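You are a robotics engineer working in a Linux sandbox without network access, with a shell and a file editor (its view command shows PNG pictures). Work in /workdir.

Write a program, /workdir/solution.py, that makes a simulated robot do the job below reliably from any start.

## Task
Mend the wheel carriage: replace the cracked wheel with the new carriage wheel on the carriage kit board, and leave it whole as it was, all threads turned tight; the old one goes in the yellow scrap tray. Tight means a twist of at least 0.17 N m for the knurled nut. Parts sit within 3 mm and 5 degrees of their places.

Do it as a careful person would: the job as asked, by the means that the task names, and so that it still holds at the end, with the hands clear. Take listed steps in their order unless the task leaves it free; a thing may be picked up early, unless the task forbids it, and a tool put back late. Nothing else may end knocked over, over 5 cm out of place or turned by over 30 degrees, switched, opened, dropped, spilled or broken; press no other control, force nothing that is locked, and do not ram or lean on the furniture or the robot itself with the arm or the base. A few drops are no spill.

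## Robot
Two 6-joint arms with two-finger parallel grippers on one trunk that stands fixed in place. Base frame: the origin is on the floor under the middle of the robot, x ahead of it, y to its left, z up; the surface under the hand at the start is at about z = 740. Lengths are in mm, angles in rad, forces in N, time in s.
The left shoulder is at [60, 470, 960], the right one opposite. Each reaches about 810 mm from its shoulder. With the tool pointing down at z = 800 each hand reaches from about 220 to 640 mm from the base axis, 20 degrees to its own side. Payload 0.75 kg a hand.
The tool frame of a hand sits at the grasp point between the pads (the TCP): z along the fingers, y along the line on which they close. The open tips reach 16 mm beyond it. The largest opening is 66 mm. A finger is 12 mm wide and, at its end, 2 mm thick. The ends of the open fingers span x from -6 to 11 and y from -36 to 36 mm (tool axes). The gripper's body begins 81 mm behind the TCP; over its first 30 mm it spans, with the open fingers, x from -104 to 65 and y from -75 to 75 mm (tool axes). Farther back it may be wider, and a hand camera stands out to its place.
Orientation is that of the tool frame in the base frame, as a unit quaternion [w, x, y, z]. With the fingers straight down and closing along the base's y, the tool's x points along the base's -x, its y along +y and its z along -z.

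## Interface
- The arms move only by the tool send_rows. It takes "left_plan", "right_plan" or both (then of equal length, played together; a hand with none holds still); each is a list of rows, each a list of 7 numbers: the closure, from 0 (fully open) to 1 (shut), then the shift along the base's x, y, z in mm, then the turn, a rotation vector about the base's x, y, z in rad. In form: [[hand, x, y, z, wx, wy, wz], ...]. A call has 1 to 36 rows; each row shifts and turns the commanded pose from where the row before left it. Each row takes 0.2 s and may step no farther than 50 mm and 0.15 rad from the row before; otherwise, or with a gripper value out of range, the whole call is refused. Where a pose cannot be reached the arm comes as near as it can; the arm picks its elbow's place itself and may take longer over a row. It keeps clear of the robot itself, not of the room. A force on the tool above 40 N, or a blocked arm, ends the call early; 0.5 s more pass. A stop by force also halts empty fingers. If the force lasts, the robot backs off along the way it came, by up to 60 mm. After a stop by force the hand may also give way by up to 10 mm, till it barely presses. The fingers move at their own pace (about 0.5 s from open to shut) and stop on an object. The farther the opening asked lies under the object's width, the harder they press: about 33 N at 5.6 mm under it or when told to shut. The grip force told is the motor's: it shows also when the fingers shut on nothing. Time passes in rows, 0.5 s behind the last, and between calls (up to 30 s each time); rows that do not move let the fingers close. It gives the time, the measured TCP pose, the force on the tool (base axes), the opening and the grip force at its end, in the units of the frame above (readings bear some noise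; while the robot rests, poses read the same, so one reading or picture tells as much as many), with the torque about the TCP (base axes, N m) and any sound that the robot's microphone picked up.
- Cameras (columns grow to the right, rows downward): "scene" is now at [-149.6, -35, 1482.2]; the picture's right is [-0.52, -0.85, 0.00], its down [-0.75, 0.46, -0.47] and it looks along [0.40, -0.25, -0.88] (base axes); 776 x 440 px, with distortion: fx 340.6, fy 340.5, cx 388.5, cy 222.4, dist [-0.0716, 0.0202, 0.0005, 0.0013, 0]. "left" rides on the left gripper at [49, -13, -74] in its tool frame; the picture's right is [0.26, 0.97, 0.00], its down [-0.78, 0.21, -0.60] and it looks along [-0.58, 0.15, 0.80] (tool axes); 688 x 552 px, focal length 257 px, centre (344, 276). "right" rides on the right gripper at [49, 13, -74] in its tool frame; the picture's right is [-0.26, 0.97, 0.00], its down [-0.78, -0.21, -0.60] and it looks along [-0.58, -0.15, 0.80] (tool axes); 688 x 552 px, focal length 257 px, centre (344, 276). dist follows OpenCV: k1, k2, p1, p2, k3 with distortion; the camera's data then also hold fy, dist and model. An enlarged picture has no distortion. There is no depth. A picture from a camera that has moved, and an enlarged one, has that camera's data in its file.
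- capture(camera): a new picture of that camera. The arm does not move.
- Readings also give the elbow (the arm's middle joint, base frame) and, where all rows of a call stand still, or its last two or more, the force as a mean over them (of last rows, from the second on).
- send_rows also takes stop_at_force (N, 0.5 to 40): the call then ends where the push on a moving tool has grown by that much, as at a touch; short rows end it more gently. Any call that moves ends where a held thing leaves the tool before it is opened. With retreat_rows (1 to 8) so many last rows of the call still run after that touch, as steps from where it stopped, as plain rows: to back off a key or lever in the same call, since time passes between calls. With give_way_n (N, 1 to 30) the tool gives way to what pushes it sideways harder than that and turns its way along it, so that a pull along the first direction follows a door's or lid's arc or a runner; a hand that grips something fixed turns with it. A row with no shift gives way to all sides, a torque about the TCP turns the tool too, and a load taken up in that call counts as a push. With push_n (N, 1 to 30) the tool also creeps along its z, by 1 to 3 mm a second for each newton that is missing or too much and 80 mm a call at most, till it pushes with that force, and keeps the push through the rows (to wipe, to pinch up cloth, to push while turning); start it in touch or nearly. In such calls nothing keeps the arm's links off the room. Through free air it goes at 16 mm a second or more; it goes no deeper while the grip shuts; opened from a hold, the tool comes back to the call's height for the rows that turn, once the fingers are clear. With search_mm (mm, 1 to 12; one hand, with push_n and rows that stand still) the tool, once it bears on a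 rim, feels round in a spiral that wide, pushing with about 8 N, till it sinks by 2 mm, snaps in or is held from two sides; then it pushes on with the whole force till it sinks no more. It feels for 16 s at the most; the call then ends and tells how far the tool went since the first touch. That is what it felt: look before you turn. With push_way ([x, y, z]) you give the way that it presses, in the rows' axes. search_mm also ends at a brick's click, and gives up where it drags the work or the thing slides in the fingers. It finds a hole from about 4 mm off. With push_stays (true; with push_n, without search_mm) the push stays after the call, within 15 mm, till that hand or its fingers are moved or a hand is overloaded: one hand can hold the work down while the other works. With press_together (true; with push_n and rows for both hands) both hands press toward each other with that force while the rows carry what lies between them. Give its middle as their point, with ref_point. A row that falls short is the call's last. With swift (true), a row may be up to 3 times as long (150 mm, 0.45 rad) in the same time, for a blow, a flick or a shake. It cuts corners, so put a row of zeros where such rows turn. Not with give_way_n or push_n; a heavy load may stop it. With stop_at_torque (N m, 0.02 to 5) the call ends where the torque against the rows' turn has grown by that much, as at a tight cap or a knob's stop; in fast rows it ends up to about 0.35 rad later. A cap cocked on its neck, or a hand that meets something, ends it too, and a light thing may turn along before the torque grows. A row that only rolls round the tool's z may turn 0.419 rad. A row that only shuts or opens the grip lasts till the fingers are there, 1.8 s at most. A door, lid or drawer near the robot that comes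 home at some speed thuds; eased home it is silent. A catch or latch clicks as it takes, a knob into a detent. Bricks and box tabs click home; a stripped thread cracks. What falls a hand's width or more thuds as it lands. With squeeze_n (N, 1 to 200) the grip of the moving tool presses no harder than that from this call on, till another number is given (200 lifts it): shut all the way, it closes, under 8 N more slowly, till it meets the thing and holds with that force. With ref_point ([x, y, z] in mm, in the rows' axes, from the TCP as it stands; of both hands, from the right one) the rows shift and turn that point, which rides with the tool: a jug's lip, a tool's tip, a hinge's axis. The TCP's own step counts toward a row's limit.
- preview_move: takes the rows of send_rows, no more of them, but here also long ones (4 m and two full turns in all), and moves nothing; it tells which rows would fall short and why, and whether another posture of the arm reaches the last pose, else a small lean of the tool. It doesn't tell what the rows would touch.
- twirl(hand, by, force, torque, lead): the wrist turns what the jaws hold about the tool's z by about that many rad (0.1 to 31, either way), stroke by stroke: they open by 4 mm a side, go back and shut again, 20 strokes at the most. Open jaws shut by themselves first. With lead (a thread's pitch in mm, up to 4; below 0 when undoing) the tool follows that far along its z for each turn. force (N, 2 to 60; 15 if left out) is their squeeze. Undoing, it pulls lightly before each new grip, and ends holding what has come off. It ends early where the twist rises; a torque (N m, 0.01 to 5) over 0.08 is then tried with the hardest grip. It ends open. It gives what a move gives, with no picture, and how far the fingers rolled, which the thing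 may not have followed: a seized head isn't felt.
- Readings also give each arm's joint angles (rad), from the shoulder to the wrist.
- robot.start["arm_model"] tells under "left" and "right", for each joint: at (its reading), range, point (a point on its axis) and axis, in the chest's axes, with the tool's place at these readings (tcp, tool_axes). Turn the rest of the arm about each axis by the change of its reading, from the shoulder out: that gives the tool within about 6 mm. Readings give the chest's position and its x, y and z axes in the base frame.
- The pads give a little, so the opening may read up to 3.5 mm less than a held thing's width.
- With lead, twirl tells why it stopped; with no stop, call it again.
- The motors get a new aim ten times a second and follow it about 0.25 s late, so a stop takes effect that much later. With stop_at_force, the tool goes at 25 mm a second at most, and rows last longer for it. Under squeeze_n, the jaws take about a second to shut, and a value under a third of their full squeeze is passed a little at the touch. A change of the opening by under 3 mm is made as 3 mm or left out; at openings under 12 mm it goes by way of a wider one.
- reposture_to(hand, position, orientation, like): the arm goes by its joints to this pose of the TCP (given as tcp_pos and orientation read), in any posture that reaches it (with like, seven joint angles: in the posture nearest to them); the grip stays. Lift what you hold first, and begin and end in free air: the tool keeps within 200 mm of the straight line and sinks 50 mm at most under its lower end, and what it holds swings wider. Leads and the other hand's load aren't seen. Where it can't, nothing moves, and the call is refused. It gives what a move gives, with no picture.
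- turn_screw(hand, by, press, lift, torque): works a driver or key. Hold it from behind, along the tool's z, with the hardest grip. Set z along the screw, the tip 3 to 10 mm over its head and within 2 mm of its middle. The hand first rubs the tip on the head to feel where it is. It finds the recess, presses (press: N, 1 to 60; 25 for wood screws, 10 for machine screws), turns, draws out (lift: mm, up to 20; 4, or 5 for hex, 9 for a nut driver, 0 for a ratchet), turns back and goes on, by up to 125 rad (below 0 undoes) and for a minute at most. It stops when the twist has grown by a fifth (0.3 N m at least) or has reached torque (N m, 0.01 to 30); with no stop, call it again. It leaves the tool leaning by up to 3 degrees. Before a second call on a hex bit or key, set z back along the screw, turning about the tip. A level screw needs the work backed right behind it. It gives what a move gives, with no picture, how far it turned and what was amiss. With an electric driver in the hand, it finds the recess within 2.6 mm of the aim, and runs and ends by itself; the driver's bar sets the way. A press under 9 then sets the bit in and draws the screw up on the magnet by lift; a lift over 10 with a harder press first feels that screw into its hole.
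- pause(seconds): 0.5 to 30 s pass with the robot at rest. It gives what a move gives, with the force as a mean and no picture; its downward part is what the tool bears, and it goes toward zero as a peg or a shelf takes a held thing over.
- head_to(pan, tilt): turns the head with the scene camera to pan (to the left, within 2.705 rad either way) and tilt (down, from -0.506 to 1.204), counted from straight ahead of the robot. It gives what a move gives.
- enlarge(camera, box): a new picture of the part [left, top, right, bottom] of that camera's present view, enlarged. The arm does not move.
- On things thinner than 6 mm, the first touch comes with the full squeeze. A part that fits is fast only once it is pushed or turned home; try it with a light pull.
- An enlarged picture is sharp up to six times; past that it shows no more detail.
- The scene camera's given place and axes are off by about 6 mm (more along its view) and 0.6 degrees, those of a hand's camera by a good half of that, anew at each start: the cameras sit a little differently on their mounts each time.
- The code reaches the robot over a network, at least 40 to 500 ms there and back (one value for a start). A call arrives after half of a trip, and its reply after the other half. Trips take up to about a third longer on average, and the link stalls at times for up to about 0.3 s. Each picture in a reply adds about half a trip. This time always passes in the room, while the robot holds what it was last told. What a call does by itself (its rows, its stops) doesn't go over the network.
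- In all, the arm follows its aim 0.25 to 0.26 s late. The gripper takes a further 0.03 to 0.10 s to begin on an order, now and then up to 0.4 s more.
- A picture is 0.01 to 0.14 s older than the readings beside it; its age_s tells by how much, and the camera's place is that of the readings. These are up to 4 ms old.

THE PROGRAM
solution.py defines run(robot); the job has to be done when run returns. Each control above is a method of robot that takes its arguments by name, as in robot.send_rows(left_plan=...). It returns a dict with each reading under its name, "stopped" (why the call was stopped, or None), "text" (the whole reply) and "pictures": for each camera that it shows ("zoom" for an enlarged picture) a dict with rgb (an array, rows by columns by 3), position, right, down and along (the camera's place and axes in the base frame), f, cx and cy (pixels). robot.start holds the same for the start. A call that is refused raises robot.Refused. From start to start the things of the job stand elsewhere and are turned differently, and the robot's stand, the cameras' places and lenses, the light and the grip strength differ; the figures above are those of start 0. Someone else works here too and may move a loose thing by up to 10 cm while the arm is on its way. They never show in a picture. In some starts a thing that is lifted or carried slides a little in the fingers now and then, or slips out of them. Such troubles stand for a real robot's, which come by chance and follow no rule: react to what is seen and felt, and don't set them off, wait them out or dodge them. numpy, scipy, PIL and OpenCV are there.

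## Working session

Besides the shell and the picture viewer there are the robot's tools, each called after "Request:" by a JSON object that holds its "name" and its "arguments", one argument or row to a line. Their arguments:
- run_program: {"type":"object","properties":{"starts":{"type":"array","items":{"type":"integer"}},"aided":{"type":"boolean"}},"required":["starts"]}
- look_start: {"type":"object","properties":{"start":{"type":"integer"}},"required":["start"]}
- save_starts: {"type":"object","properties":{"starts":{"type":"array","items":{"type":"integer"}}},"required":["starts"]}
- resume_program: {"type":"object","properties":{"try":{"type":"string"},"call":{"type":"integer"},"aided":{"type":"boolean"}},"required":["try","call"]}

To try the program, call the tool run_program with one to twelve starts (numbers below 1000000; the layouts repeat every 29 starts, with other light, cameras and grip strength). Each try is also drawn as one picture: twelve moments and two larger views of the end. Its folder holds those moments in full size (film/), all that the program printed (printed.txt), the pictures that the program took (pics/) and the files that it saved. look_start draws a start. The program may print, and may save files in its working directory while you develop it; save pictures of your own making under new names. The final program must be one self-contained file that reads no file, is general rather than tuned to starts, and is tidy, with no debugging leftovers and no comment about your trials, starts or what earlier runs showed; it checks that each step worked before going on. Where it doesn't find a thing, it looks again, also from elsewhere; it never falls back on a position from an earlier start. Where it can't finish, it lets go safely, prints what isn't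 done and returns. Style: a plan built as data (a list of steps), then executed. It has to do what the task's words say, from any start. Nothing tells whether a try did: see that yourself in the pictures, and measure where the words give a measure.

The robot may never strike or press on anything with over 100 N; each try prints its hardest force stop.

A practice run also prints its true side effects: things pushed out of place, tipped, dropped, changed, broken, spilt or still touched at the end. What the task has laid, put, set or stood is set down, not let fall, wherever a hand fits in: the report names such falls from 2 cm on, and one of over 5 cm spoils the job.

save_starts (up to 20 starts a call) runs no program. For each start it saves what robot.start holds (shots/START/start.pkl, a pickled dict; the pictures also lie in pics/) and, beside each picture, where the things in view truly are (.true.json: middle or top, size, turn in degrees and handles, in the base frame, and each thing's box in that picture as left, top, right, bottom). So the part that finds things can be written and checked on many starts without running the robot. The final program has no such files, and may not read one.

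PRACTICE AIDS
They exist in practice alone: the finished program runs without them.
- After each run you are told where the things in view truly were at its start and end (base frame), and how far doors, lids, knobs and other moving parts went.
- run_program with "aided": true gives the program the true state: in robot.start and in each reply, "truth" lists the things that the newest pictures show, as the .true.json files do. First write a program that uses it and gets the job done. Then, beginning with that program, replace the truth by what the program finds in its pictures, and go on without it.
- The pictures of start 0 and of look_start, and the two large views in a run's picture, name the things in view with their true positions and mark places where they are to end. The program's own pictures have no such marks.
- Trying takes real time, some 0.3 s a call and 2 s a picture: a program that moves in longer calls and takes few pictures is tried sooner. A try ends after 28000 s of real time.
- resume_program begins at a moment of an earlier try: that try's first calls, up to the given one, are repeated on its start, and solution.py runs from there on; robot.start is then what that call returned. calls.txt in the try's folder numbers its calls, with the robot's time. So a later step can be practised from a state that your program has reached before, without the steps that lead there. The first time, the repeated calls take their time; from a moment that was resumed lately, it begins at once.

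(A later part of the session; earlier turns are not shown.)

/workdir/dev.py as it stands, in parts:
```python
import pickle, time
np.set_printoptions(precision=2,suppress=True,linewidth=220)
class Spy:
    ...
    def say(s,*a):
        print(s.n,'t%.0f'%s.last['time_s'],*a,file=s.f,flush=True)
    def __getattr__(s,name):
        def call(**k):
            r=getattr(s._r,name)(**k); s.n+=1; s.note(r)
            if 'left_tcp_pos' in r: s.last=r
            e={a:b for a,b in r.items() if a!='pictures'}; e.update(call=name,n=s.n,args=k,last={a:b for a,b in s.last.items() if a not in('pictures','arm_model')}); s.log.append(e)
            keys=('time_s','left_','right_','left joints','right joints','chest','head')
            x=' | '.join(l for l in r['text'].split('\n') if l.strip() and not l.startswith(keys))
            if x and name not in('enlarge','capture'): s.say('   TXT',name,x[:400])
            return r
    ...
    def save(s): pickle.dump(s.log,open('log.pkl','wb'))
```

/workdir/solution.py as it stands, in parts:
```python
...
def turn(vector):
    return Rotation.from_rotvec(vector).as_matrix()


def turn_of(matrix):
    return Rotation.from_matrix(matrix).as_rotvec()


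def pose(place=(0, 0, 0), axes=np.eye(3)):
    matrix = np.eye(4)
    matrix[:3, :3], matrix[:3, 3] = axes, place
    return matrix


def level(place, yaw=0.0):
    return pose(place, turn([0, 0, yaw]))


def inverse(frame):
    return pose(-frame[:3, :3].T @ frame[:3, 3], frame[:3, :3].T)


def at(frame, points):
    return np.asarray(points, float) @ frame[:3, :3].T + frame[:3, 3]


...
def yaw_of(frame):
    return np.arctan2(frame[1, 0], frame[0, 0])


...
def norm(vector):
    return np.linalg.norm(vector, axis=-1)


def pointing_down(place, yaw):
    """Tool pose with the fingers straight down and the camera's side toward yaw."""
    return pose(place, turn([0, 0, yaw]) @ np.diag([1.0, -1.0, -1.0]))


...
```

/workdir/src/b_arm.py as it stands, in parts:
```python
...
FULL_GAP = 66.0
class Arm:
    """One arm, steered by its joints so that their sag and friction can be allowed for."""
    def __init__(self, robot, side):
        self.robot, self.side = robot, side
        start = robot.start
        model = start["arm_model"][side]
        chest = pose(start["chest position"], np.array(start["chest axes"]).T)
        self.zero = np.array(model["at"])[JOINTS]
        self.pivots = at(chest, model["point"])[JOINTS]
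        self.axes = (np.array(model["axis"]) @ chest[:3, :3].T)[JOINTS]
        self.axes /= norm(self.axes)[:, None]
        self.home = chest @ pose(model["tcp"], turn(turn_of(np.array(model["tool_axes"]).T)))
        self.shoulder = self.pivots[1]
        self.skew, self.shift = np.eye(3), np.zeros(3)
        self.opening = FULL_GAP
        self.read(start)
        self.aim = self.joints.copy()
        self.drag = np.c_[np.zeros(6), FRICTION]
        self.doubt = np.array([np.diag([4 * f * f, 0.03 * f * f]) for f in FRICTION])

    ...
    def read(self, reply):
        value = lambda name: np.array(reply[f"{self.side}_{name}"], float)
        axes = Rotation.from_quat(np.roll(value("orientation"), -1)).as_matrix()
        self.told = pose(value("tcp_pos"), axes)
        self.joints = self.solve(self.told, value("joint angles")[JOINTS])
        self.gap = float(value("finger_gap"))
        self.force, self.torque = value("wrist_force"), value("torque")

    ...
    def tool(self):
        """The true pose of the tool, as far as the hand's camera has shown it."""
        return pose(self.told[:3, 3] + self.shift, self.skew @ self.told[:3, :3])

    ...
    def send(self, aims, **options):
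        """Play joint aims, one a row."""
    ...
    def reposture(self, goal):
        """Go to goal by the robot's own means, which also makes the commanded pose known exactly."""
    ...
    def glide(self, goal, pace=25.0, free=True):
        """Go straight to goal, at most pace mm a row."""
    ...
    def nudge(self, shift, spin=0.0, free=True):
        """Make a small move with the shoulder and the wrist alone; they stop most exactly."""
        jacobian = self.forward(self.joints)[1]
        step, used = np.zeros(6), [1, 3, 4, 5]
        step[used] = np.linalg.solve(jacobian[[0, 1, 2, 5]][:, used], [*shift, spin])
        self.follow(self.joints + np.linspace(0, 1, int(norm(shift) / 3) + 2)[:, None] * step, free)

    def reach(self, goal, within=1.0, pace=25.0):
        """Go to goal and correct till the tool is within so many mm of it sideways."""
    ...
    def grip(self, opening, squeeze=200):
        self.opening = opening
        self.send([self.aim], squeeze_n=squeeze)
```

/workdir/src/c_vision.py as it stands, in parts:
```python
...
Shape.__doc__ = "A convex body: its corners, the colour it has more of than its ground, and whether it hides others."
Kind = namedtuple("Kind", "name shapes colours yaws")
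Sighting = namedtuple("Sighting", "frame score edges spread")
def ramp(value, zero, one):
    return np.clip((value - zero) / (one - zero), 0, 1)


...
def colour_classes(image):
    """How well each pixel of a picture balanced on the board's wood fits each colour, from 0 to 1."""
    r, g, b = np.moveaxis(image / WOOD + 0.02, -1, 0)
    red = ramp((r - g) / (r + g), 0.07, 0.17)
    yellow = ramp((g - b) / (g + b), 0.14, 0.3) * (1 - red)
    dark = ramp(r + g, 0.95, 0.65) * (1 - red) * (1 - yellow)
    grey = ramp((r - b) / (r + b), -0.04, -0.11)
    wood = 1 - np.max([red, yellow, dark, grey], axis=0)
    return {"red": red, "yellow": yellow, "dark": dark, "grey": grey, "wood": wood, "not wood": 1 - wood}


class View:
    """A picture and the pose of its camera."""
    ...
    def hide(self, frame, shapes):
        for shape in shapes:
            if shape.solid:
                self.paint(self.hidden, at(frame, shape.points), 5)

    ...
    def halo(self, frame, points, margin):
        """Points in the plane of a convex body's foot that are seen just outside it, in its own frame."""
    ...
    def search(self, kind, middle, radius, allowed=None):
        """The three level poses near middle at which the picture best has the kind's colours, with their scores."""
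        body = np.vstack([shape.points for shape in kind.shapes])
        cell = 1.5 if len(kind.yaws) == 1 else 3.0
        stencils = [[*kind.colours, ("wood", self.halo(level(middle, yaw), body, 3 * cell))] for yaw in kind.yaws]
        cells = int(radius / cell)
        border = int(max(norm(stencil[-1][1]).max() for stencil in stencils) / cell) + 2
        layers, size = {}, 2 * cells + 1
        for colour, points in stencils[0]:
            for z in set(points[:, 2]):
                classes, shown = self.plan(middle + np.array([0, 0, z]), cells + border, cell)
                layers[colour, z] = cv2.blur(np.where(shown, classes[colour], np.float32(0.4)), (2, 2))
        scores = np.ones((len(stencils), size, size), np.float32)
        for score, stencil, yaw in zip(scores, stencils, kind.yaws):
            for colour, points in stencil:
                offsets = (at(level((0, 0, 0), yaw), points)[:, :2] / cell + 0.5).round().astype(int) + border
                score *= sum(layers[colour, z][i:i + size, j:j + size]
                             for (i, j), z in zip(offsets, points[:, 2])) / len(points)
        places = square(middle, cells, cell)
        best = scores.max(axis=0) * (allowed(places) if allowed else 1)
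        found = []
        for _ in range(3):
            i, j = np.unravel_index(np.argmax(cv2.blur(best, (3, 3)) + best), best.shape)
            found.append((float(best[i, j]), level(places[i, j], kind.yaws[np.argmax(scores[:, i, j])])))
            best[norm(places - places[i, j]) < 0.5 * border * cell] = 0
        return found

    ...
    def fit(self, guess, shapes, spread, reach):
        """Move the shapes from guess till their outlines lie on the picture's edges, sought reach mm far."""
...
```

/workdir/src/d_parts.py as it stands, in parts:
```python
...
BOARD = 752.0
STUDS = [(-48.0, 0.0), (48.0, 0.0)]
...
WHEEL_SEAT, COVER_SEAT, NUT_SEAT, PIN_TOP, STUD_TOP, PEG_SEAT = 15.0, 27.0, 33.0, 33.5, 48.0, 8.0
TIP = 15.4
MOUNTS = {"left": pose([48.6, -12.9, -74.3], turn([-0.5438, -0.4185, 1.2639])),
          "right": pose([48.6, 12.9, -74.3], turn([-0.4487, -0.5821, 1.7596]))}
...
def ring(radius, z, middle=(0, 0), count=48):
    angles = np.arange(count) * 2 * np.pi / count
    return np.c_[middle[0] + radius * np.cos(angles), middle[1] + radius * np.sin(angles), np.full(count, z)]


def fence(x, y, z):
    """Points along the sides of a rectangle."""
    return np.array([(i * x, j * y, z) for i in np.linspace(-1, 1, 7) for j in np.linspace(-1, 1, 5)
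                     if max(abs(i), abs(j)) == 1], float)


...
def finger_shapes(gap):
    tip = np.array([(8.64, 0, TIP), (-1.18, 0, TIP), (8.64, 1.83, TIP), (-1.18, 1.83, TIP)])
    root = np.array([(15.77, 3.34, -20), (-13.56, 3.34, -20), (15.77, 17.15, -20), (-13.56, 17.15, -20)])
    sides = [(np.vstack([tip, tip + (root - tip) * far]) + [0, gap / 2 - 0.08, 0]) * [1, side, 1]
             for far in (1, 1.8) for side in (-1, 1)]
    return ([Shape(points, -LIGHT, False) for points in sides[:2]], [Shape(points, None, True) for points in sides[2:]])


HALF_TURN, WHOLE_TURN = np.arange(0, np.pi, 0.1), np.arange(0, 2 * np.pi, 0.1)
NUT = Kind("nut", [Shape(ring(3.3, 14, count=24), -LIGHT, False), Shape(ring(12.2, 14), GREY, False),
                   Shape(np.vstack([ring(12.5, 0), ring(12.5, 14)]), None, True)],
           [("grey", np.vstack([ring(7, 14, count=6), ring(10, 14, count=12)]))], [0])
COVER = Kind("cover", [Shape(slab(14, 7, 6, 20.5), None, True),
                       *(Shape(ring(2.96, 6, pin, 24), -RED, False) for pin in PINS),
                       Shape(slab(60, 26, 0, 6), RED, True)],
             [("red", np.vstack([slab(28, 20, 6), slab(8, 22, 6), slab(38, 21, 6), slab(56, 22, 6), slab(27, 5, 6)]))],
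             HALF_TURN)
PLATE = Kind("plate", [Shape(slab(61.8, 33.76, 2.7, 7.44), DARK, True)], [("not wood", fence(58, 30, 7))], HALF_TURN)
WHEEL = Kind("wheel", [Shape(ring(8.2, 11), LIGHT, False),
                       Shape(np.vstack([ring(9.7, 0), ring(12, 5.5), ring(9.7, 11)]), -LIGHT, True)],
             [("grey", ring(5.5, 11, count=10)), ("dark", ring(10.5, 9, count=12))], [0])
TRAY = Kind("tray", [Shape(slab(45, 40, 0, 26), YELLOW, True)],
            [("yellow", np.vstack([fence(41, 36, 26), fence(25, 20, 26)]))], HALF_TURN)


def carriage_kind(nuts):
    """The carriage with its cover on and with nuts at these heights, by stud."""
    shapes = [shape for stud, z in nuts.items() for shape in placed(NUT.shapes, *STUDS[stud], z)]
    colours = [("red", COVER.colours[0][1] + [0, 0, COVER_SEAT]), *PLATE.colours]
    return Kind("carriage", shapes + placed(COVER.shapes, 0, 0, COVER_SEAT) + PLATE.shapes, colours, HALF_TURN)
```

View /workdir/v/a.png

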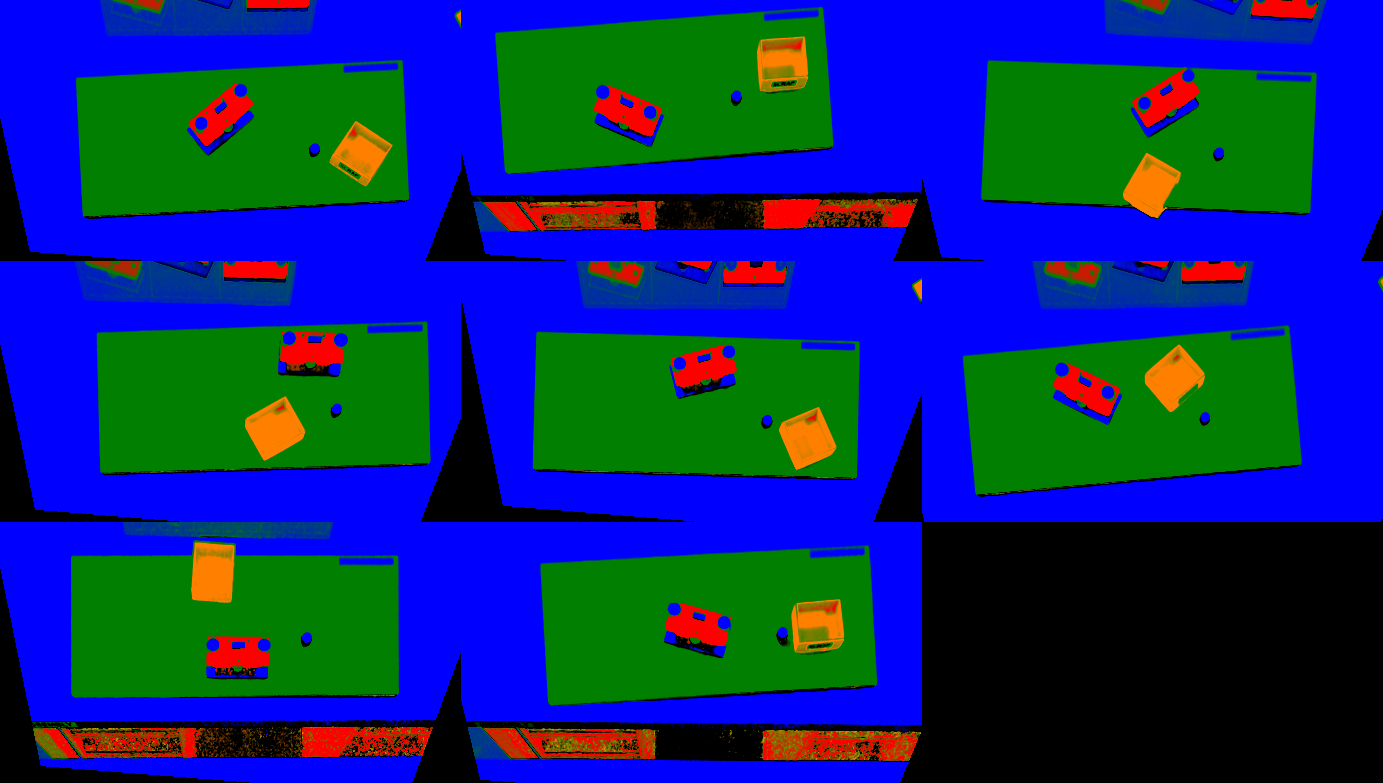

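```bash
cd /workdir && python3 - <<'EOF'
s=open('src/c_vision.py').read()
s=s.replace('''"wood": wood, "not wood": 1 - wood}''','''"wood": wood,
            "not wood": 1 - wood, "not yellow": 1 - yellow}''')
s=s.replace("dark = ramp(r + g, 0.95, 0.65)","dark = ramp(r + g, 0.85, 0.6)")
s=s.replace('''"name shapes colours yaws")''','''"name shapes colours ground yaws")''')
s=s.replace('''("wood", self.halo(''','''(kind.ground, self.halo(''')
s=s.replace('''        stencils = [[*kind.colours, (kind.ground, self.halo(level(middle, yaw), body, 3 * cell))] for yaw in kind.yaws]''','''        stencils = [[*kind.colours, (kind.ground, self.halo(level(middle, yaw), body, 2.5 * cell))]
                    for yaw in kind.yaws]''')
open('src/c_vision.py','w').write(s)
s=open('src/d_parts.py').read()
s=s.replace(''')]))], [0])
COVER''',''')]))], "wood", [0])
COVER''').replace('''             HALF_TURN)
PLATE''','''             "wood", HALF_TURN)
PLATE''').replace('''fence(58, 30, 7))], HALF_TURN)''','''fence(58, 30, 7))],
             "wood", HALF_TURN)''').replace('''[("grey", ring(5.5, 11, count=10)), ("dark", ring(10.5, 9, count=12))], [0])''','''[("grey", ring(5.5, 11, count=10)), ("dark", ring(10.8, 7, count=12))], "wood", [0])''').replace('''26)]))], HALF_TURN)''','''26)]))], "not yellow", HALF_TURN)''').replace("colours, HALF_TURN)",'colours, "wood", HALF_TURN)')
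open('src/d_parts.py','w').write(s)
s=open('src/b_arm.py').read()
s=s.replace('''        self.opening = FULL_GAP
''','''        self.opening, self.mount = FULL_GAP, None
''')
s+='''    def roll(self, angle, pace=0.41):
        """Turn the last joint alone to this angle."""
        count = int(abs(angle - self.aim[5]) / pace) + 1
        return self.send([np.r_[self.aim[:5], part] for part in np.linspace(self.aim[5], angle, count + 1)[1:]])

'''
open('src/b_arm.py','w').write(s)
EOF
cat > src/e_job.py <<'EOF'

# ---------------------------------------------------------------- the job

HAND_BOX, SCENE_BOX = [124, 30, 564, 383], [218, 125, 558, 318]
LOOSE = (20, 20, 10, 0.08, 0.08, 0.3)
LEVEL = (20, 20, 2, 0.008, 0.008, 0.3)


class Job:
    def __init__(self, robot):
        self.robot = robot
        self.arms = {side: Arm(robot, side) for side in ("left", "right")}
        self.places = {}
        self.nuts = {0: NUT_SEAT, 1: NUT_SEAT}

    def park(self, arm):
        arm.reposture(pointing_down([250, np.sign(arm.shoulder[1]) * 400, 1000], np.pi))

    def overview(self, pan=-0.08, tilt=0.93):
        self.robot.head_to(pan=pan, tilt=tilt)
        picture = self.robot.enlarge(camera="scene", box=SCENE_BOX)["pictures"]["zoom"]
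        axes = turn(turn_of(np.array([picture["right"], picture["down"], picture["along"]]).T))
        return View(picture, pose(picture["position"], axes))

    def survey(self):
        for arm in self.arms.values():
            self.park(arm)
        view = self.overview()
        middle = np.array([420, -40, BOARD])
        self.places["carriage"] = view.search(carriage_kind(self.nuts), middle, 380)[0][1]
        self.places["tray"] = view.search(TRAY, middle, 380)[0][1]
        apart = lambda places: norm(places - self.places["carriage"][:3, 3]) > 75
        self.places["new wheel"] = view.search(WHEEL, middle + [0, 0, PEG_SEAT], 380, apart)[0][1]

    def look(self, arm):
        picture = self.robot.enlarge(camera=arm.side, box=HAND_BOX)["pictures"]["zoom"]
        edges, bodies = finger_shapes(arm.gap)
        if arm.mount is None:
            view = View(picture, MOUNTS[arm.side])
            fits = [view.fit(pose(shift), edges, (5, 5, 5, 0.002, 0.002, 0.002), 6)
                    for shift in [(0, 0, 0), (0, 4, 0), (0, -4, 0), (-3, 0, 5), (3, 0, -5)]]
            best = max(fits, key=lambda fit: fit.score)
            arm.mount = inverse(best.frame) @ MOUNTS[arm.side]
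            self.robot.say('mount', best.score, best.edges, best.frame[:3, 3])
        view = View(picture, arm.tool @ arm.mount)
        view.hide(arm.tool, bodies)
        return view

    def over(self, arm, place, height, back=15):
        """A pose for looking at a place from above, with the camera on the shoulder's side."""
        out = place[:2] - arm.shoulder[:2]
        spot = arm.shoulder[:2] + out / norm(out) * min(norm(out) + back, 565)
        return pointing_down([*spot, BOARD + height], np.arctan2(-out[1], -out[0]))

    def calibrate(self, arm, frame):
        """Correct the arm's readings by a sighting of the carriage, which stands level on the board."""
        tilt, tcp = turn(np.cross(frame[:3, 2], [0, 0, 1])), arm.tool[:3, 3]
        frame = pose(tcp - tilt @ tcp, tilt) @ frame
        arm.skew = tilt @ arm.skew
        arm.shift[2] += BOARD - frame[2, 3]
        return level([*frame[:2, 3], BOARD], yaw_of(frame))

    def find_carriage(self, arm):
        kind = carriage_kind(self.nuts)
        arm.glide(self.over(arm, self.places["carriage"][:3, 3], 125))
        view = self.look(arm)
        score, guess = view.search(kind, self.places["carriage"][:3, 3], 90)[0]
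        fits = [view.fit(guess @ level((0, 0, z), yaw), kind.shapes, LOOSE, 8) for yaw in (0, np.pi) for z in (-6, 6)]
        best = max(fits, key=lambda fit: fit.score)
        self.robot.say('carriage', score, [round(f.score, 2) for f in fits], best.frame[:3, 3], best.spread)
        self.places["carriage"] = self.calibrate(arm, best.frame)

EOF
sed -i 's/^np.set_printoptions(precision=2/np.set_printoptions(precision=2/' dev.py
cat > e8.py <<'EOF'
def run(robot):
    robot=Spy(robot); job=Job(robot); a=job.arms['right']
    def tr(): return [(t['name'][:8],t['centre'],t['yaw']) for t in robot.things if t['name'] in('knurled nut','carriage plate')]
    try:
        job.survey(); job.find_carriage(a); job.find_carriage(a)
        C=job.places['carriage']; stud=min((0,1),key=lambda i:norm(at(C,[*STUDS[i],0])-a.shoulder))
        other={1-stud:33}; z=33
        def goal(z,roll):
            p=at(job.places['carriage'],[*STUDS[stud],z+3.5+TIP]); u=p-a.shoulder
            return pointing_down(p,np.arctan2(-u[1],-u[0])-roll)
        def see(tag,z):
            v=job.look(a); C=job.places['carriage']
            n=v.fit(C@pose([*STUDS[stud],z]),NUT.shapes,(3,3,3,.01,.01,.01),3); v.hide(n.frame,NUT.shapes)
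            c=v.fit(C,carriage_kind(other).shapes,(5,5,3,.03,.03,.1),4)
            robot.say(tag,'nut %.2f'%n.score,'in carriage',at(inverse(c.frame),n.frame[:3,3]),'in tool',at(inverse(a.tool),n.frame[:3,3]),'carr %.2f'%c.score,c.edges,c.frame[:3,3],np.degrees(turn_of(c.frame[:3,:3])),'roll %.2f'%a.joints[5],tr())
            if c.score>.5: job.places['carriage']=level([*c.frame[:2,3],BOARD],yaw_of(c.frame))
            return at(inverse(c.frame),n.frame[:3,3])[2]
        a.opening=34
        a.reach(goal(z+22,2.85)); see('above',z); a.reach(goal(z,2.85),pace=8); z=see('at',z)
        for k in range(20):
            a.grip(0,200 if k==0 else 15); robot.say('gap',a.gap,robot.last['right_grip_force'])
            p=a.tool[:3,3]; a.roll(-2.85); robot.say('rolled',a.tool[:3,3]-p,a.force,a.torque,a.gap)
            z=see('held',z+.9)
            if z>47.5: break
            a.grip(34); a.roll(2.85); z=see('open',z)
            m=goal(z,2.85)[:3,3]-a.tool[:3,3]
            if norm(m)>1.2: a.nudge(m); robot.say('nudge',m,goal(z,2.85)[:3,3]-a.tool[:3,3])
        a.nudge(np.array([0,0,8.])); see('lift',z+8)
    finally: robot.save()
EOF
cat src/*.py dev.py e8.py > solution.py; python3 -c "import solution"
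```

```text
(no output)
```

Request:
{"name": "run_program", "arguments": {
  "starts": [26],
  "aided": true
}}

```text
start 26: the program ran to its end; ended at 290 s after 149 calls; force stops 0; side effects: none; picture: runs/015_start26/film.png
truly, at the start (base frame, mm): carriage plate middle [376.0, -31.0, 776.0], turned -90.0 degrees; carriage wheel middle [359.0, -176.0, 766.0], turned -86.0 degrees; carriage cover middle [376.0, -31.0, 789.0], turned -90.0 degrees; knurled nut middle [376.0, 17.0, 792.0], turned -90.0 degrees; knurled nut middle [376.0, -79.0, 792.0], turned -90.0 degrees; cracked wheel middle [357.0, -31.0, 772.0], turned -90.0 degrees; yellow scrap tray top [477.0, -155.0, 756.0], turned -87.0 degrees; scrap tray middle [477.0, -155.0, 765.0], turned -87.0 degrees; carriage kit board middle [390.0, -34.0, 752.0], turned -86.0 degrees
truly, at the end (base frame, mm): carriage plate middle [376.0, -31.0, 776.0], turned -90.0 degrees; carriage wheel middle [394.0, -12.0, 772.0], turned -90.0 degrees; carriage wheel middle [394.0, -51.0, 772.0], turned -90.0 degrees; carriage wheel middle [359.0, -176.0, 766.0], turned -86.0 degrees; carriage cover middle [376.0, -31.0, 789.0], turned -90.0 degrees; knurled nut middle [376.0, 17.0, 792.0], turned -90.0 degrees; knurled nut middle [376.0, -79.0, 798.0], turned -68.0 degrees; cracked wheel middle [357.0, -31.0, 772.0], turned -90.0 degrees; yellow scrap tray top [477.0, -155.0, 756.0], turned -87.0 degrees; carriage kit board middle [390.0, -34.0, 752.0], turned -86.0 degrees; scrap tray middle [477.0, -155.0, 765.0], turned -87.0 degrees; leaflet middle [724.0, -86.0, 873.0], turned -96.0 degrees
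```

```bash
cd /workdir; cat runs/015_*/dev.txt | sed 's/  */ /g; s/\.0,/,/g; s/\.0]/]/g; s/\.0)/)/g; s/carriage/C/g; s/knurled /N/g' | cut -c1-260
```

```text
6 t12 mount 0.6379928315412187 178 [-3.14 -2.86 -0.1 ]
6 t12 C 0.7945835590362549 [np.float64(0.84), np.float64(0.84), np.float64(0.92), np.float64(0.92)] [381.57 -22.47 752.26] [0.21 0.16 0.31 0.01 0.01 0. ]
8 t14 C 0.8309888243675232 [np.float64(0.85), np.float64(0.86), np.float64(0.92), np.float64(0.92)] [375.24 -22.79 752.94] [0.2 0.16 0.31 0.01 0.01 0. ]
13 t29 above nut 0.96 in C [47.8 0.15 33.16] in tool [ 1.26 0.07 41.13] carr 0.94 352 [374.67 -21.99 752.3 ] [ 0.64 0.07 -89.88] roll 2.89 [('C', [376, -31, 776], -90), ('N', [376, 17, 792], -90), ('N', [376, -79, 792], -90)]
16 t34 at nut 0.95 in C [47.88 0.08 33.09] in tool [ 0.12 0.59 18.24] carr 0.93 297 [374.39 -22. 752.3 ] [ 0.55 0.03 -89.75] roll 2.89 [('C', [376, -31, 776], -90), ('N', [376, 17, 792], -90), ('N', [376, -79, 792], -90)]
17 t36 gap 22.9 33.1
18 t39 rolled [0.6 0. 0.9] [2.2 4.5 0.7] [-0.12 -0.08 -0.09] 22.9
19 t39 held nut 0.91 in C [48.17 -0.35 33.42] in tool [-0.17 -0.12 18.66] carr 0.94 353 [374.28 -22.22 751.94] [ -0.81 0.05 -89.66] roll -2.83 [('C', [376, -31, 776], -90), ('N', [376, 17, 792], -90), ('N', [376, -79, 793], -122)]
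22 t45 open nut 0.97 in C [47.94 0.01 33.8 ] in tool [ 0.37 -0.13 18.8 ] carr 0.95 300 [374.15 -21.92 752.49] [ 0.7 -0.01 -89.25] roll 2.83 [('C', [376, -31, 776], -90), ('N', [376, 17, 792], -90), ('N', [376, -79, 793], -122)]
23 t47 gap 23.4 12.1
24 t51 rolled [0.1 0.2 0.6] [1.6 0.3 1.9] [-0.06 0.09 -0.1 ] 23.4
25 t51 held nut 0.92 in C [48.34 -0.51 34.04] in tool [-0.14 -0.05 19.21] carr 0.94 348 [374.64 -21.91 751.93] [ -0.72 0.08 -89.81] roll -2.83 [('C', [376, -31, 776], -90), ('N', [376, 17, 792], -90), ('N', [376, -79, 794], -156)]
28 t56 open nut 0.95 in C [47.91 0. 34.7 ] in tool [-0.73 -0.22 18.86] carr 0.94 306 [374.41 -21.6 752.39] [ 0.78 0.02 -89.03] roll 2.83 [('C', [376, -31, 776], -90), ('N', [376, 17, 792], -90), ('N', [376, -79, 794], -157)]
29 t59 gap 23.4 12.8
30 t62 rolled [ 1.5 -1.1 0.5] [-0.9 -0.6 0.7] [ 0.07 -0.08 -0.08] 23.4
31 t62 held nut 0.94 in C [48.23 -0.37 35.14] in tool [-2.53 0.08 18.43] carr 0.95 341 [375.15 -22.29 752.37] [ -0.77 0.08 -89.6 ] roll -2.84 [('C', [376, -32, 776], -90), ('N', [376, 16, 792], -90), ('N', [376, -80, 795], 166)]
34 t68 open nut 0.92 in C [47.84 0.09 35.67] in tool [-0.54 -0.92 17.99] carr 0.94 302 [374.12 -22.6 752.39] [ 0.55 0.06 -89.31] roll 2.83 [('C', [376, -32, 776], -90), ('N', [376, 16, 792], -90), ('N', [376, -80, 795], 166)]
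35 t70 nudge [-1. -0.1 0.84] [0.4 0.7 0.24]
36 t72 gap 23.4 12.4
37 t76 rolled [0. 0.1 0.8] [-1.3 -1.2 1. ] [ 0. -0.06 -0.07] 23.4
38 t76 held nut 0.93 in C [48.23 -0.37 35.94] in tool [ 0.45 -0.06 18.88] carr 0.94 344 [374.45 -23.02 751.94] [ -0.91 0.04 -89.82] roll -2.84 [('C', [376, -32, 776], -90), ('N', [376, 16, 792], -90), ('N', [376, -80, 796], 132)]
41 t82 open nut 0.92 in C [47.89 0.07 36.58] in tool [-1.89 -0.74 18.95] carr 0.93 308 [373.87 -22.92 752.18] [ 0.32 0.03 -89.56] roll 2.84 [('C', [376, -32, 776], -90), ('N', [376, 16, 792], -90), ('N', [376, -80, 796], 132)]
42 t84 nudge [-1.37 -1.42 -0.04] [ 0.53 1.08 -0.24]
43 t86 gap 23.4 13.0
44 t89 rolled [-0.5 0.3 0.6] [-1.3 -1.1 0.8] [-0.05 -0.07 -0.11] 23.4
45 t89 held nut 0.90 in C [48.16 -0.31 36.98] in tool [ 1.62 -0.1 19.21] carr 0.94 350 [374.31 -23.04 751.72] [ -0.9 -0.01 -90.01] roll -2.83 [('C', [376, -32, 776], -90), ('N', [376, 16, 792], -90), ('N', [376, -80, 796], 96)]
48 t95 open nut 0.95 in C [47.98 0.02 37.25] in tool [ 0.34 0.64 19.56] carr 0.94 303 [374. -22.64 752.12] [ 0.71 -0.13 -89.26] roll 2.84 [('C', [376, -32, 776], -90), ('N', [376, 16, 792], -90), ('N', [376, -80, 796], 96)]
49 t97 gap 23.4 12.7
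50 t101 rolled [ 0.3 -0.2 0.5] [1.3 0.6 1.4] [-0.22 -0.03 -0.08] 23.4
51 t101 held nut 0.90 in C [48.26 -0.34 37.86] in tool [-0.3 -0.02 19.27] carr 0.95 346 [374.2 -23.26 751.79] [ -0.9 -0.06 -90.2 ] roll -2.84 [('C', [376, -32, 776], -90), ('N', [376, 16, 792], -90), ('N', [375, -80, 797], 63)]
54 t107 open nut 0.90 in C [48.02 -0.02 38.21] in tool [ 0.07 -0.29 19.27] carr 0.94 307 [374.09 -22.34 752.45] [ 0.65 -0.1 -89.64] roll 2.85 [('C', [376, -32, 776], -90), ('N', [376, 16, 792], -90), ('N', [375, -80, 797], 63)]
55 t109 gap 23.4 12.4
56 t113 rolled [ 0.8 -0.8 0.6] [-4.5 -4.9 0.6] [ 0.05 0.03 -0.08] 23.1
57 t113 held nut 0.88 in C [48.39 0.17 39.62] in tool [-0.35 0.09 18.82] carr 0.94 343 [373.99 -23.45 751.41] [ -0.91 0.01 -89.92] roll -2.84 [('C', [376, -32, 776], -90), ('N', [376, 16, 792], -90), ('N', [376, -80, 799], 27)]
60 t118 open nut 0.84 in C [47.89 0.3 39.04] in tool [ 0.59 -0.68 18.58] carr 0.94 303 [374.04 -22.25 752.12] [ 0.67 0.12 -89.56] roll 2.84 [('C', [376, -32, 776], -90), ('N', [376, 16, 792], -90), ('N', [376, -80, 798], 26)]
61 t121 nudge [-0.69 0.95 0.61] [ 0.01 -0.65 -1.19]
62 t122 gap 23.7 12.7
63 t126 rolled [ 0.7 -1. 0.3] [ 0.7 1. -0.5] [-0.01 0.05 -0.05] 23.7
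64 t126 held nut 0.90 in C [48.53 0.03 39.13] in tool [-1.01 0.04 20. ] carr 0.95 342 [374.21 -23.37 751.79] [ -0.98 0. -90.12] roll -2.83 [('C', [376, -32, 776], -90), ('N', [376, 16, 792], -90), ('N', [376, -80, 799], -9)]
67 t132 open nut 0.90 in C [48.16 0.3 38.89] in tool [-0.09 0.14 20.76] carr 0.94 314 [373.98 -22.84 752.34] [ 0.55 -0.05 -89.57] roll 2.84 [('C', [376, -32, 776], -90), ('N', [376, 16, 792], -90), ('N', [376, -80, 798], -10)]
68 t134 nudge [-0.26 0.26 -1.93] [-0.06 -0.14 -1.53]
69 t136 gap 23.4 12.8
70 t140 rolled [ 1.5 -0.8 0.5] [1.3 1.3 0.2] [-0.02 -0.05 -0.02] 23.4
71 t140 held nut 0.93 in C [48.45 -0.45 38.99] in tool [-1.42 0.04 20.17] carr 0.95 340 [374.55 -23.3 751.99] [ -0.9 0. -89.67] roll -2.84 [('C', [376, -32, 776], -90), ('N', [376, 16, 792], -90), ('N', [376, -80, 798], -44)]
74 t145 open nut 0.90 in C [48.14 -0.12 38.86] in tool [ 0.4 -0.89 20.93] carr 0.94 306 [374.42 -22.36 752.2 ] [ 0.59 0.05 -89.3 ] roll 2.84 [('C', [376, -32, 776], -90), ('N', [376, 16, 792], -90), ('N', [376, -80, 798], -44)]
75 t148 nudge [-0.69 1.14 -1.87] [1.31 1.34 2.83]
76 t149 gap 23.4 12.9
77 t153 rolled [ 0.1 0. -0.1] [2.9 3.4 0.4] [-0.06 0.05 -0.03] 23.4
78 t153 held nut 0.82 in C [47.67 0.26 39.24] in tool [ 0.99 0.12 15.81] carr 0.95 344 [374.38 -23.28 751.39] [ -1. -0.1 -89.92] roll -2.84 [('C', [376, -32, 776], -90), ('N', [376, 16, 792], -90), ('N', [376, -79, 798], -80)]
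81 t159 open nut 0.85 in C [47.34 0.36 39.18] in tool [-0.13 -0.03 17.48] carr 0.92 302 [374.17 -22.97 751.86] [ 0.36 -0. -89.42] roll 2.84 [('C', [376, -32, 776], -90), ('N', [376, 16, 792], -90), ('N', [376, -79, 798], -80)]
82 t161 nudge [-0.65 -0.57 1.75] [-0.65 -1.37 -0.75]
83 t163 gap 23.4 12.4
84 t167 rolled [ 0.7 -1.3 0.2] [ 0.2 0.5 -0.6] [ 0.01 -0.02 -0.04] 23.4
85 t167 held nut 0.87 in C [48.52 -0.34 38.92] in tool [-1.62 0.12 19.61] carr 0.94 336 [374.81 -23.26 751.64] [ -0.94 -0.15 -89.54] roll -2.83 [('C', [376, -31, 776], -90), ('N', [376, 17, 792], -90), ('N', [376, -80, 798], -115)]
88 t172 open nut 0.92 in C [48.1 -0.11 38.8 ] in tool [ 0.01 0.23 20.43] carr 0.94 307 [374.53 -22.75 752.05] [ 0.5 -0.05 -89.26] roll 2.84 [('C', [376, -31, 776], -90), ('N', [376, 17, 792], -90), ('N', [376, -80, 798], -115)]
89 t175 nudge [ 0.05 0.25 -1.33] [0.05 0.25 0.87]
90 t176 gap 23.4 12.6
91 t180 rolled [ 0.1 0.4 -0.1] [ 0.1 0.1 -0.6] [-0.07 0.04 -0.06] 23.4
92 t180 held nut 0.86 in C [47.74 0.04 38.82] in tool [ 1.49 0.08 18.12] carr 0.95 346 [374.91 -22.96 751.47] [ -1.07 -0.05 -89.68] roll -2.84 [('C', [376, -31, 776], -90), ('N', [376, 17, 792], -90), ('N', [377, -79, 798], -152)]
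95 t186 open nut 0.88 in C [47.73 0.21 38.93] in tool [ 0.4 0.26 18.86] carr 0.93 301 [374.51 -22.2 752.13] [ 0.62 0.13 -89.38] roll 2.84 [('C', [376, -31, 776], -90), ('N', [376, 17, 792], -90), ('N', [377, -79, 798], -151)]
96 t188 gap 23.4 15.5
97 t192 rolled [-0.2 -0.4 0.3] [ 0. -0.3 0.2] [ 0.02 0.04 -0.07] 23.4
98 t192 held nut 0.89 in C [48.14 -0.27 39.48] in tool [ 0.62 0.17 18.49] carr 0.94 342 [374.66 -23.22 751.46] [ -0.97 -0.13 -89.57] roll -2.84 [('C', [376, -31, 776], -90), ('N', [376, 17, 792], -90), ('N', [376, -79, 799], 175)]
101 t198 open nut 0.84 in C [47.83 -0.2 38.92] in tool [-0.5 -0.23 19.88] carr 0.93 307 [375.17 -22.1 752.15] [ 0.73 0.05 -89.51] roll 2.85 [('C', [376, -31, 776], -90), ('N', [376, 17, 792], -90), ('N', [376, -79, 798], 175)]
102 t200 gap 23.4 12.9
103 t204 rolled [ 0.4 -0.5 0.5] [0.1 0.7 0.2] [ 0. 0.04 -0.07] 23.4
104 t204 held nut 0.93 in C [48.42 -0.23 39.46] in tool [-0.66 0.12 19.64] carr 0.94 339 [375.11 -23.2 751.43] [ -1. -0.15 -89.85] roll -2.83 [('C', [376, -31, 776], -90), ('N', [376, 17, 792], -90), ('N', [377, -80, 799], 141)]
107 t209 open nut 0.90 in C [48.11 -0.08 39.03] in tool [-1.68 -0.62 20.57] carr 0.93 314 [374.35 -22.44 752.06] [ 0.31 0.09 -89.15] roll 2.84 [('C', [376, -31, 776], -90), ('N', [376, 17, 792], -90), ('N', [376, -80, 798], 141)]
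108 t212 nudge [-1.45 -0.93 -1.5 ] [-0.25 -0.13 0. ]
109 t213 gap 23.4 12.8
110 t217 rolled [ 0.7 -0.7 1. ] [-1.6 -1.3 0.8] [ 0.07 -0.05 -0.04] 23.4
111 t217 held nut 0.83 in C [48.39 -0.16 39.48] in tool [ 0.06 0.07 19.22] carr 0.94 340 [375.23 -22.95 751.75] [ -0.98 -0.09 -89.79] roll -2.83 [('C', [376, -31, 776], -90), ('N', [376, 17, 792], -90), ('N', [377, -80, 799], 104)]
114 t222 open nut 0.93 in C [48.34 0.08 38.84] in tool [-0.18 0.27 21.1 ] carr 0.94 310 [374.8 -22.7 751.82] [ 0.46 -0.02 -89.31] roll 2.84 [('C', [376, -31, 776], -90), ('N', [376, 17, 792], -90), ('N', [377, -80, 798], 104)]
115 t225 nudge [-0.33 0.3 -1.78] [0.27 1.3 1.62]
116 t227 gap 23.4 13.0
117 t230 rolled [-0.9 -0.3 1.1] [-1.1 -2.3 -0.4] [ 0.05 -0.08 -0.04] 23.4
118 t230 held nut 0.89 in C [48.15 -0.56 39.79] in tool [ 1.02 0.11 17.62] carr 0.95 347 [374.88 -23.17 751.38] [ -0.96 -0.19 -89.97] roll -2.84 [('C', [376, -31, 776], -90), ('N', [376, 17, 792], -90), ('N', [376, -79, 799], 68)]
121 t236 open nut 0.94 in C [47.81 0.04 39.19] in tool [ 0.48 0.56 19.14] carr 0.93 300 [374.94 -23.5 751.66] [ 0.48 -0.15 -89.48] roll 2.84 [('C', [376, -31, 776], -90), ('N', [376, 17, 792], -90), ('N', [376, -79, 798], 68)]
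122 t238 gap 23.7 12.6
123 t242 rolled [ 0.6 0.9 -0.6] [1.2 0.9 0.2] [-0.11 0.01 -0.03] 23.7
124 t242 held nut 0.77 in C [47.6 0.27 39.54] in tool [ 1.16 0.29 18.68] carr 0.95 344 [375.14 -23.1 751.4 ] [ -1.07 -0.23 -89.97] roll -2.84 [('C', [376, -31, 776], -90), ('N', [376, 17, 792], -90), ('N', [376, -79, 798], 35)]
127 t248 open nut 0.83 in C [47.41 0.26 39.31] in tool [ 1.41 0.41 19.18] carr 0.93 299 [373.99 -22.88 751.7 ] [ 0.35 0.01 -89.18] roll 2.84 [('C', [376, -31, 776], -90), ('N', [376, 17, 792], -90), ('N', [376, -79, 798], 34)]
128 t250 gap 23.4 12.8
129 t254 rolled [-0.3 0.3 -0.3] [ 1.8 3. -0.2] [-0.08 0.1 -0.07] 23.4
130 t254 held nut 0.84 in C [47.65 0.07 38.82] in tool [ 1.56 0.11 19.48] carr 0.94 344 [374.85 -23.36 751.82] [ -1.1 -0.18 -89.72] roll -2.84 [('C', [376, -31, 776], -90), ('N', [376, 17, 792], -90), ('N', [377, -79, 798], 1)]
133 t259 open nut 0.84 in C [47.5 0.2 39.1] in tool [ 0.12 0.04 20.04] carr 0.94 311 [374.47 -22.55 752.02] [ 0.39 0.04 -89.49] roll 2.84 [('C', [376, -31, 776], -90), ('N', [376, 17, 792], -90), ('N', [376, -79, 798], 1)]
134 t262 gap 23.4 15.8
135 t265 rolled [ 0. -0.5 0.3] [-1. -0.6 -0.1] [-0.01 0.07 -0.06] 23.1
136 t265 held nut 0.85 in C [47.97 0.48 39.49] in tool [ 0.49 0.23 19.52] carr 0.94 339 [374.54 -23.33 751.35] [ -1.18 -0.27 -89.75] roll -2.83 [('C', [376, -31, 776], -90), ('N', [376, 17, 792], -90), ('N', [377, -79, 798], -33)]
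139 t271 open nut 0.91 in C [47.76 0.23 38.94] in tool [-0.42 0.44 20.88] carr 0.94 314 [374.81 -22.43 751.85] [ 0.56 0.1 -89.57] roll 2.83 [('C', [376, -31, 776], -90), ('N', [376, 17, 792], -90), ('N', [377, -79, 798], -33)]
140 t273 nudge [-0.43 -0.33 -1.48] [-0.73 -0.83 -0.98]
141 t275 gap 23.4 13.0
142 t279 rolled [0.2 0.1 1.3] [ 3.5 4. -0.2] [-0.08 0.01 -0.02] 23.4
143 t279 held nut 0.85 in C [47.78 -0.15 40.09] in tool [-0.69 0.21 18.62] carr 0.94 337 [374.31 -23.23 751.42] [ -1.06 -0.29 -89.79] roll -2.83 [('C', [376, -31, 776], -90), ('N', [376, 17, 792], -90), ('N', [376, -79, 799], -68)]
146 t284 open nut 0.87 in C [47.5 0.1 39.1] in tool [ 1.06 -0.18 20.38] carr 0.94 306 [374.97 -22.88 751.82] [ 0.55 -0.06 -89.5 ] roll 2.84 [('C', [376, -31, 776], -90), ('N', [376, 17, 792], -90), ('N', [376, -79, 798], -68)]
147 t287 nudge [-0.31 0.82 -1.03] [ 0.09 0.42 -0.13]
149 t289 lift nut 0.83 in C [46.85 0.57 40.12] in tool [ 1.42 0.13 26.79] carr 0.94 324 [374.75 -22.82 752.06] [ 0.47 0.01 -89.98] roll 2.84 [('C', [376, -31, 776], -90), ('N', [376, 17, 792], -90), ('N', [376, -79, 798], -68)]
```

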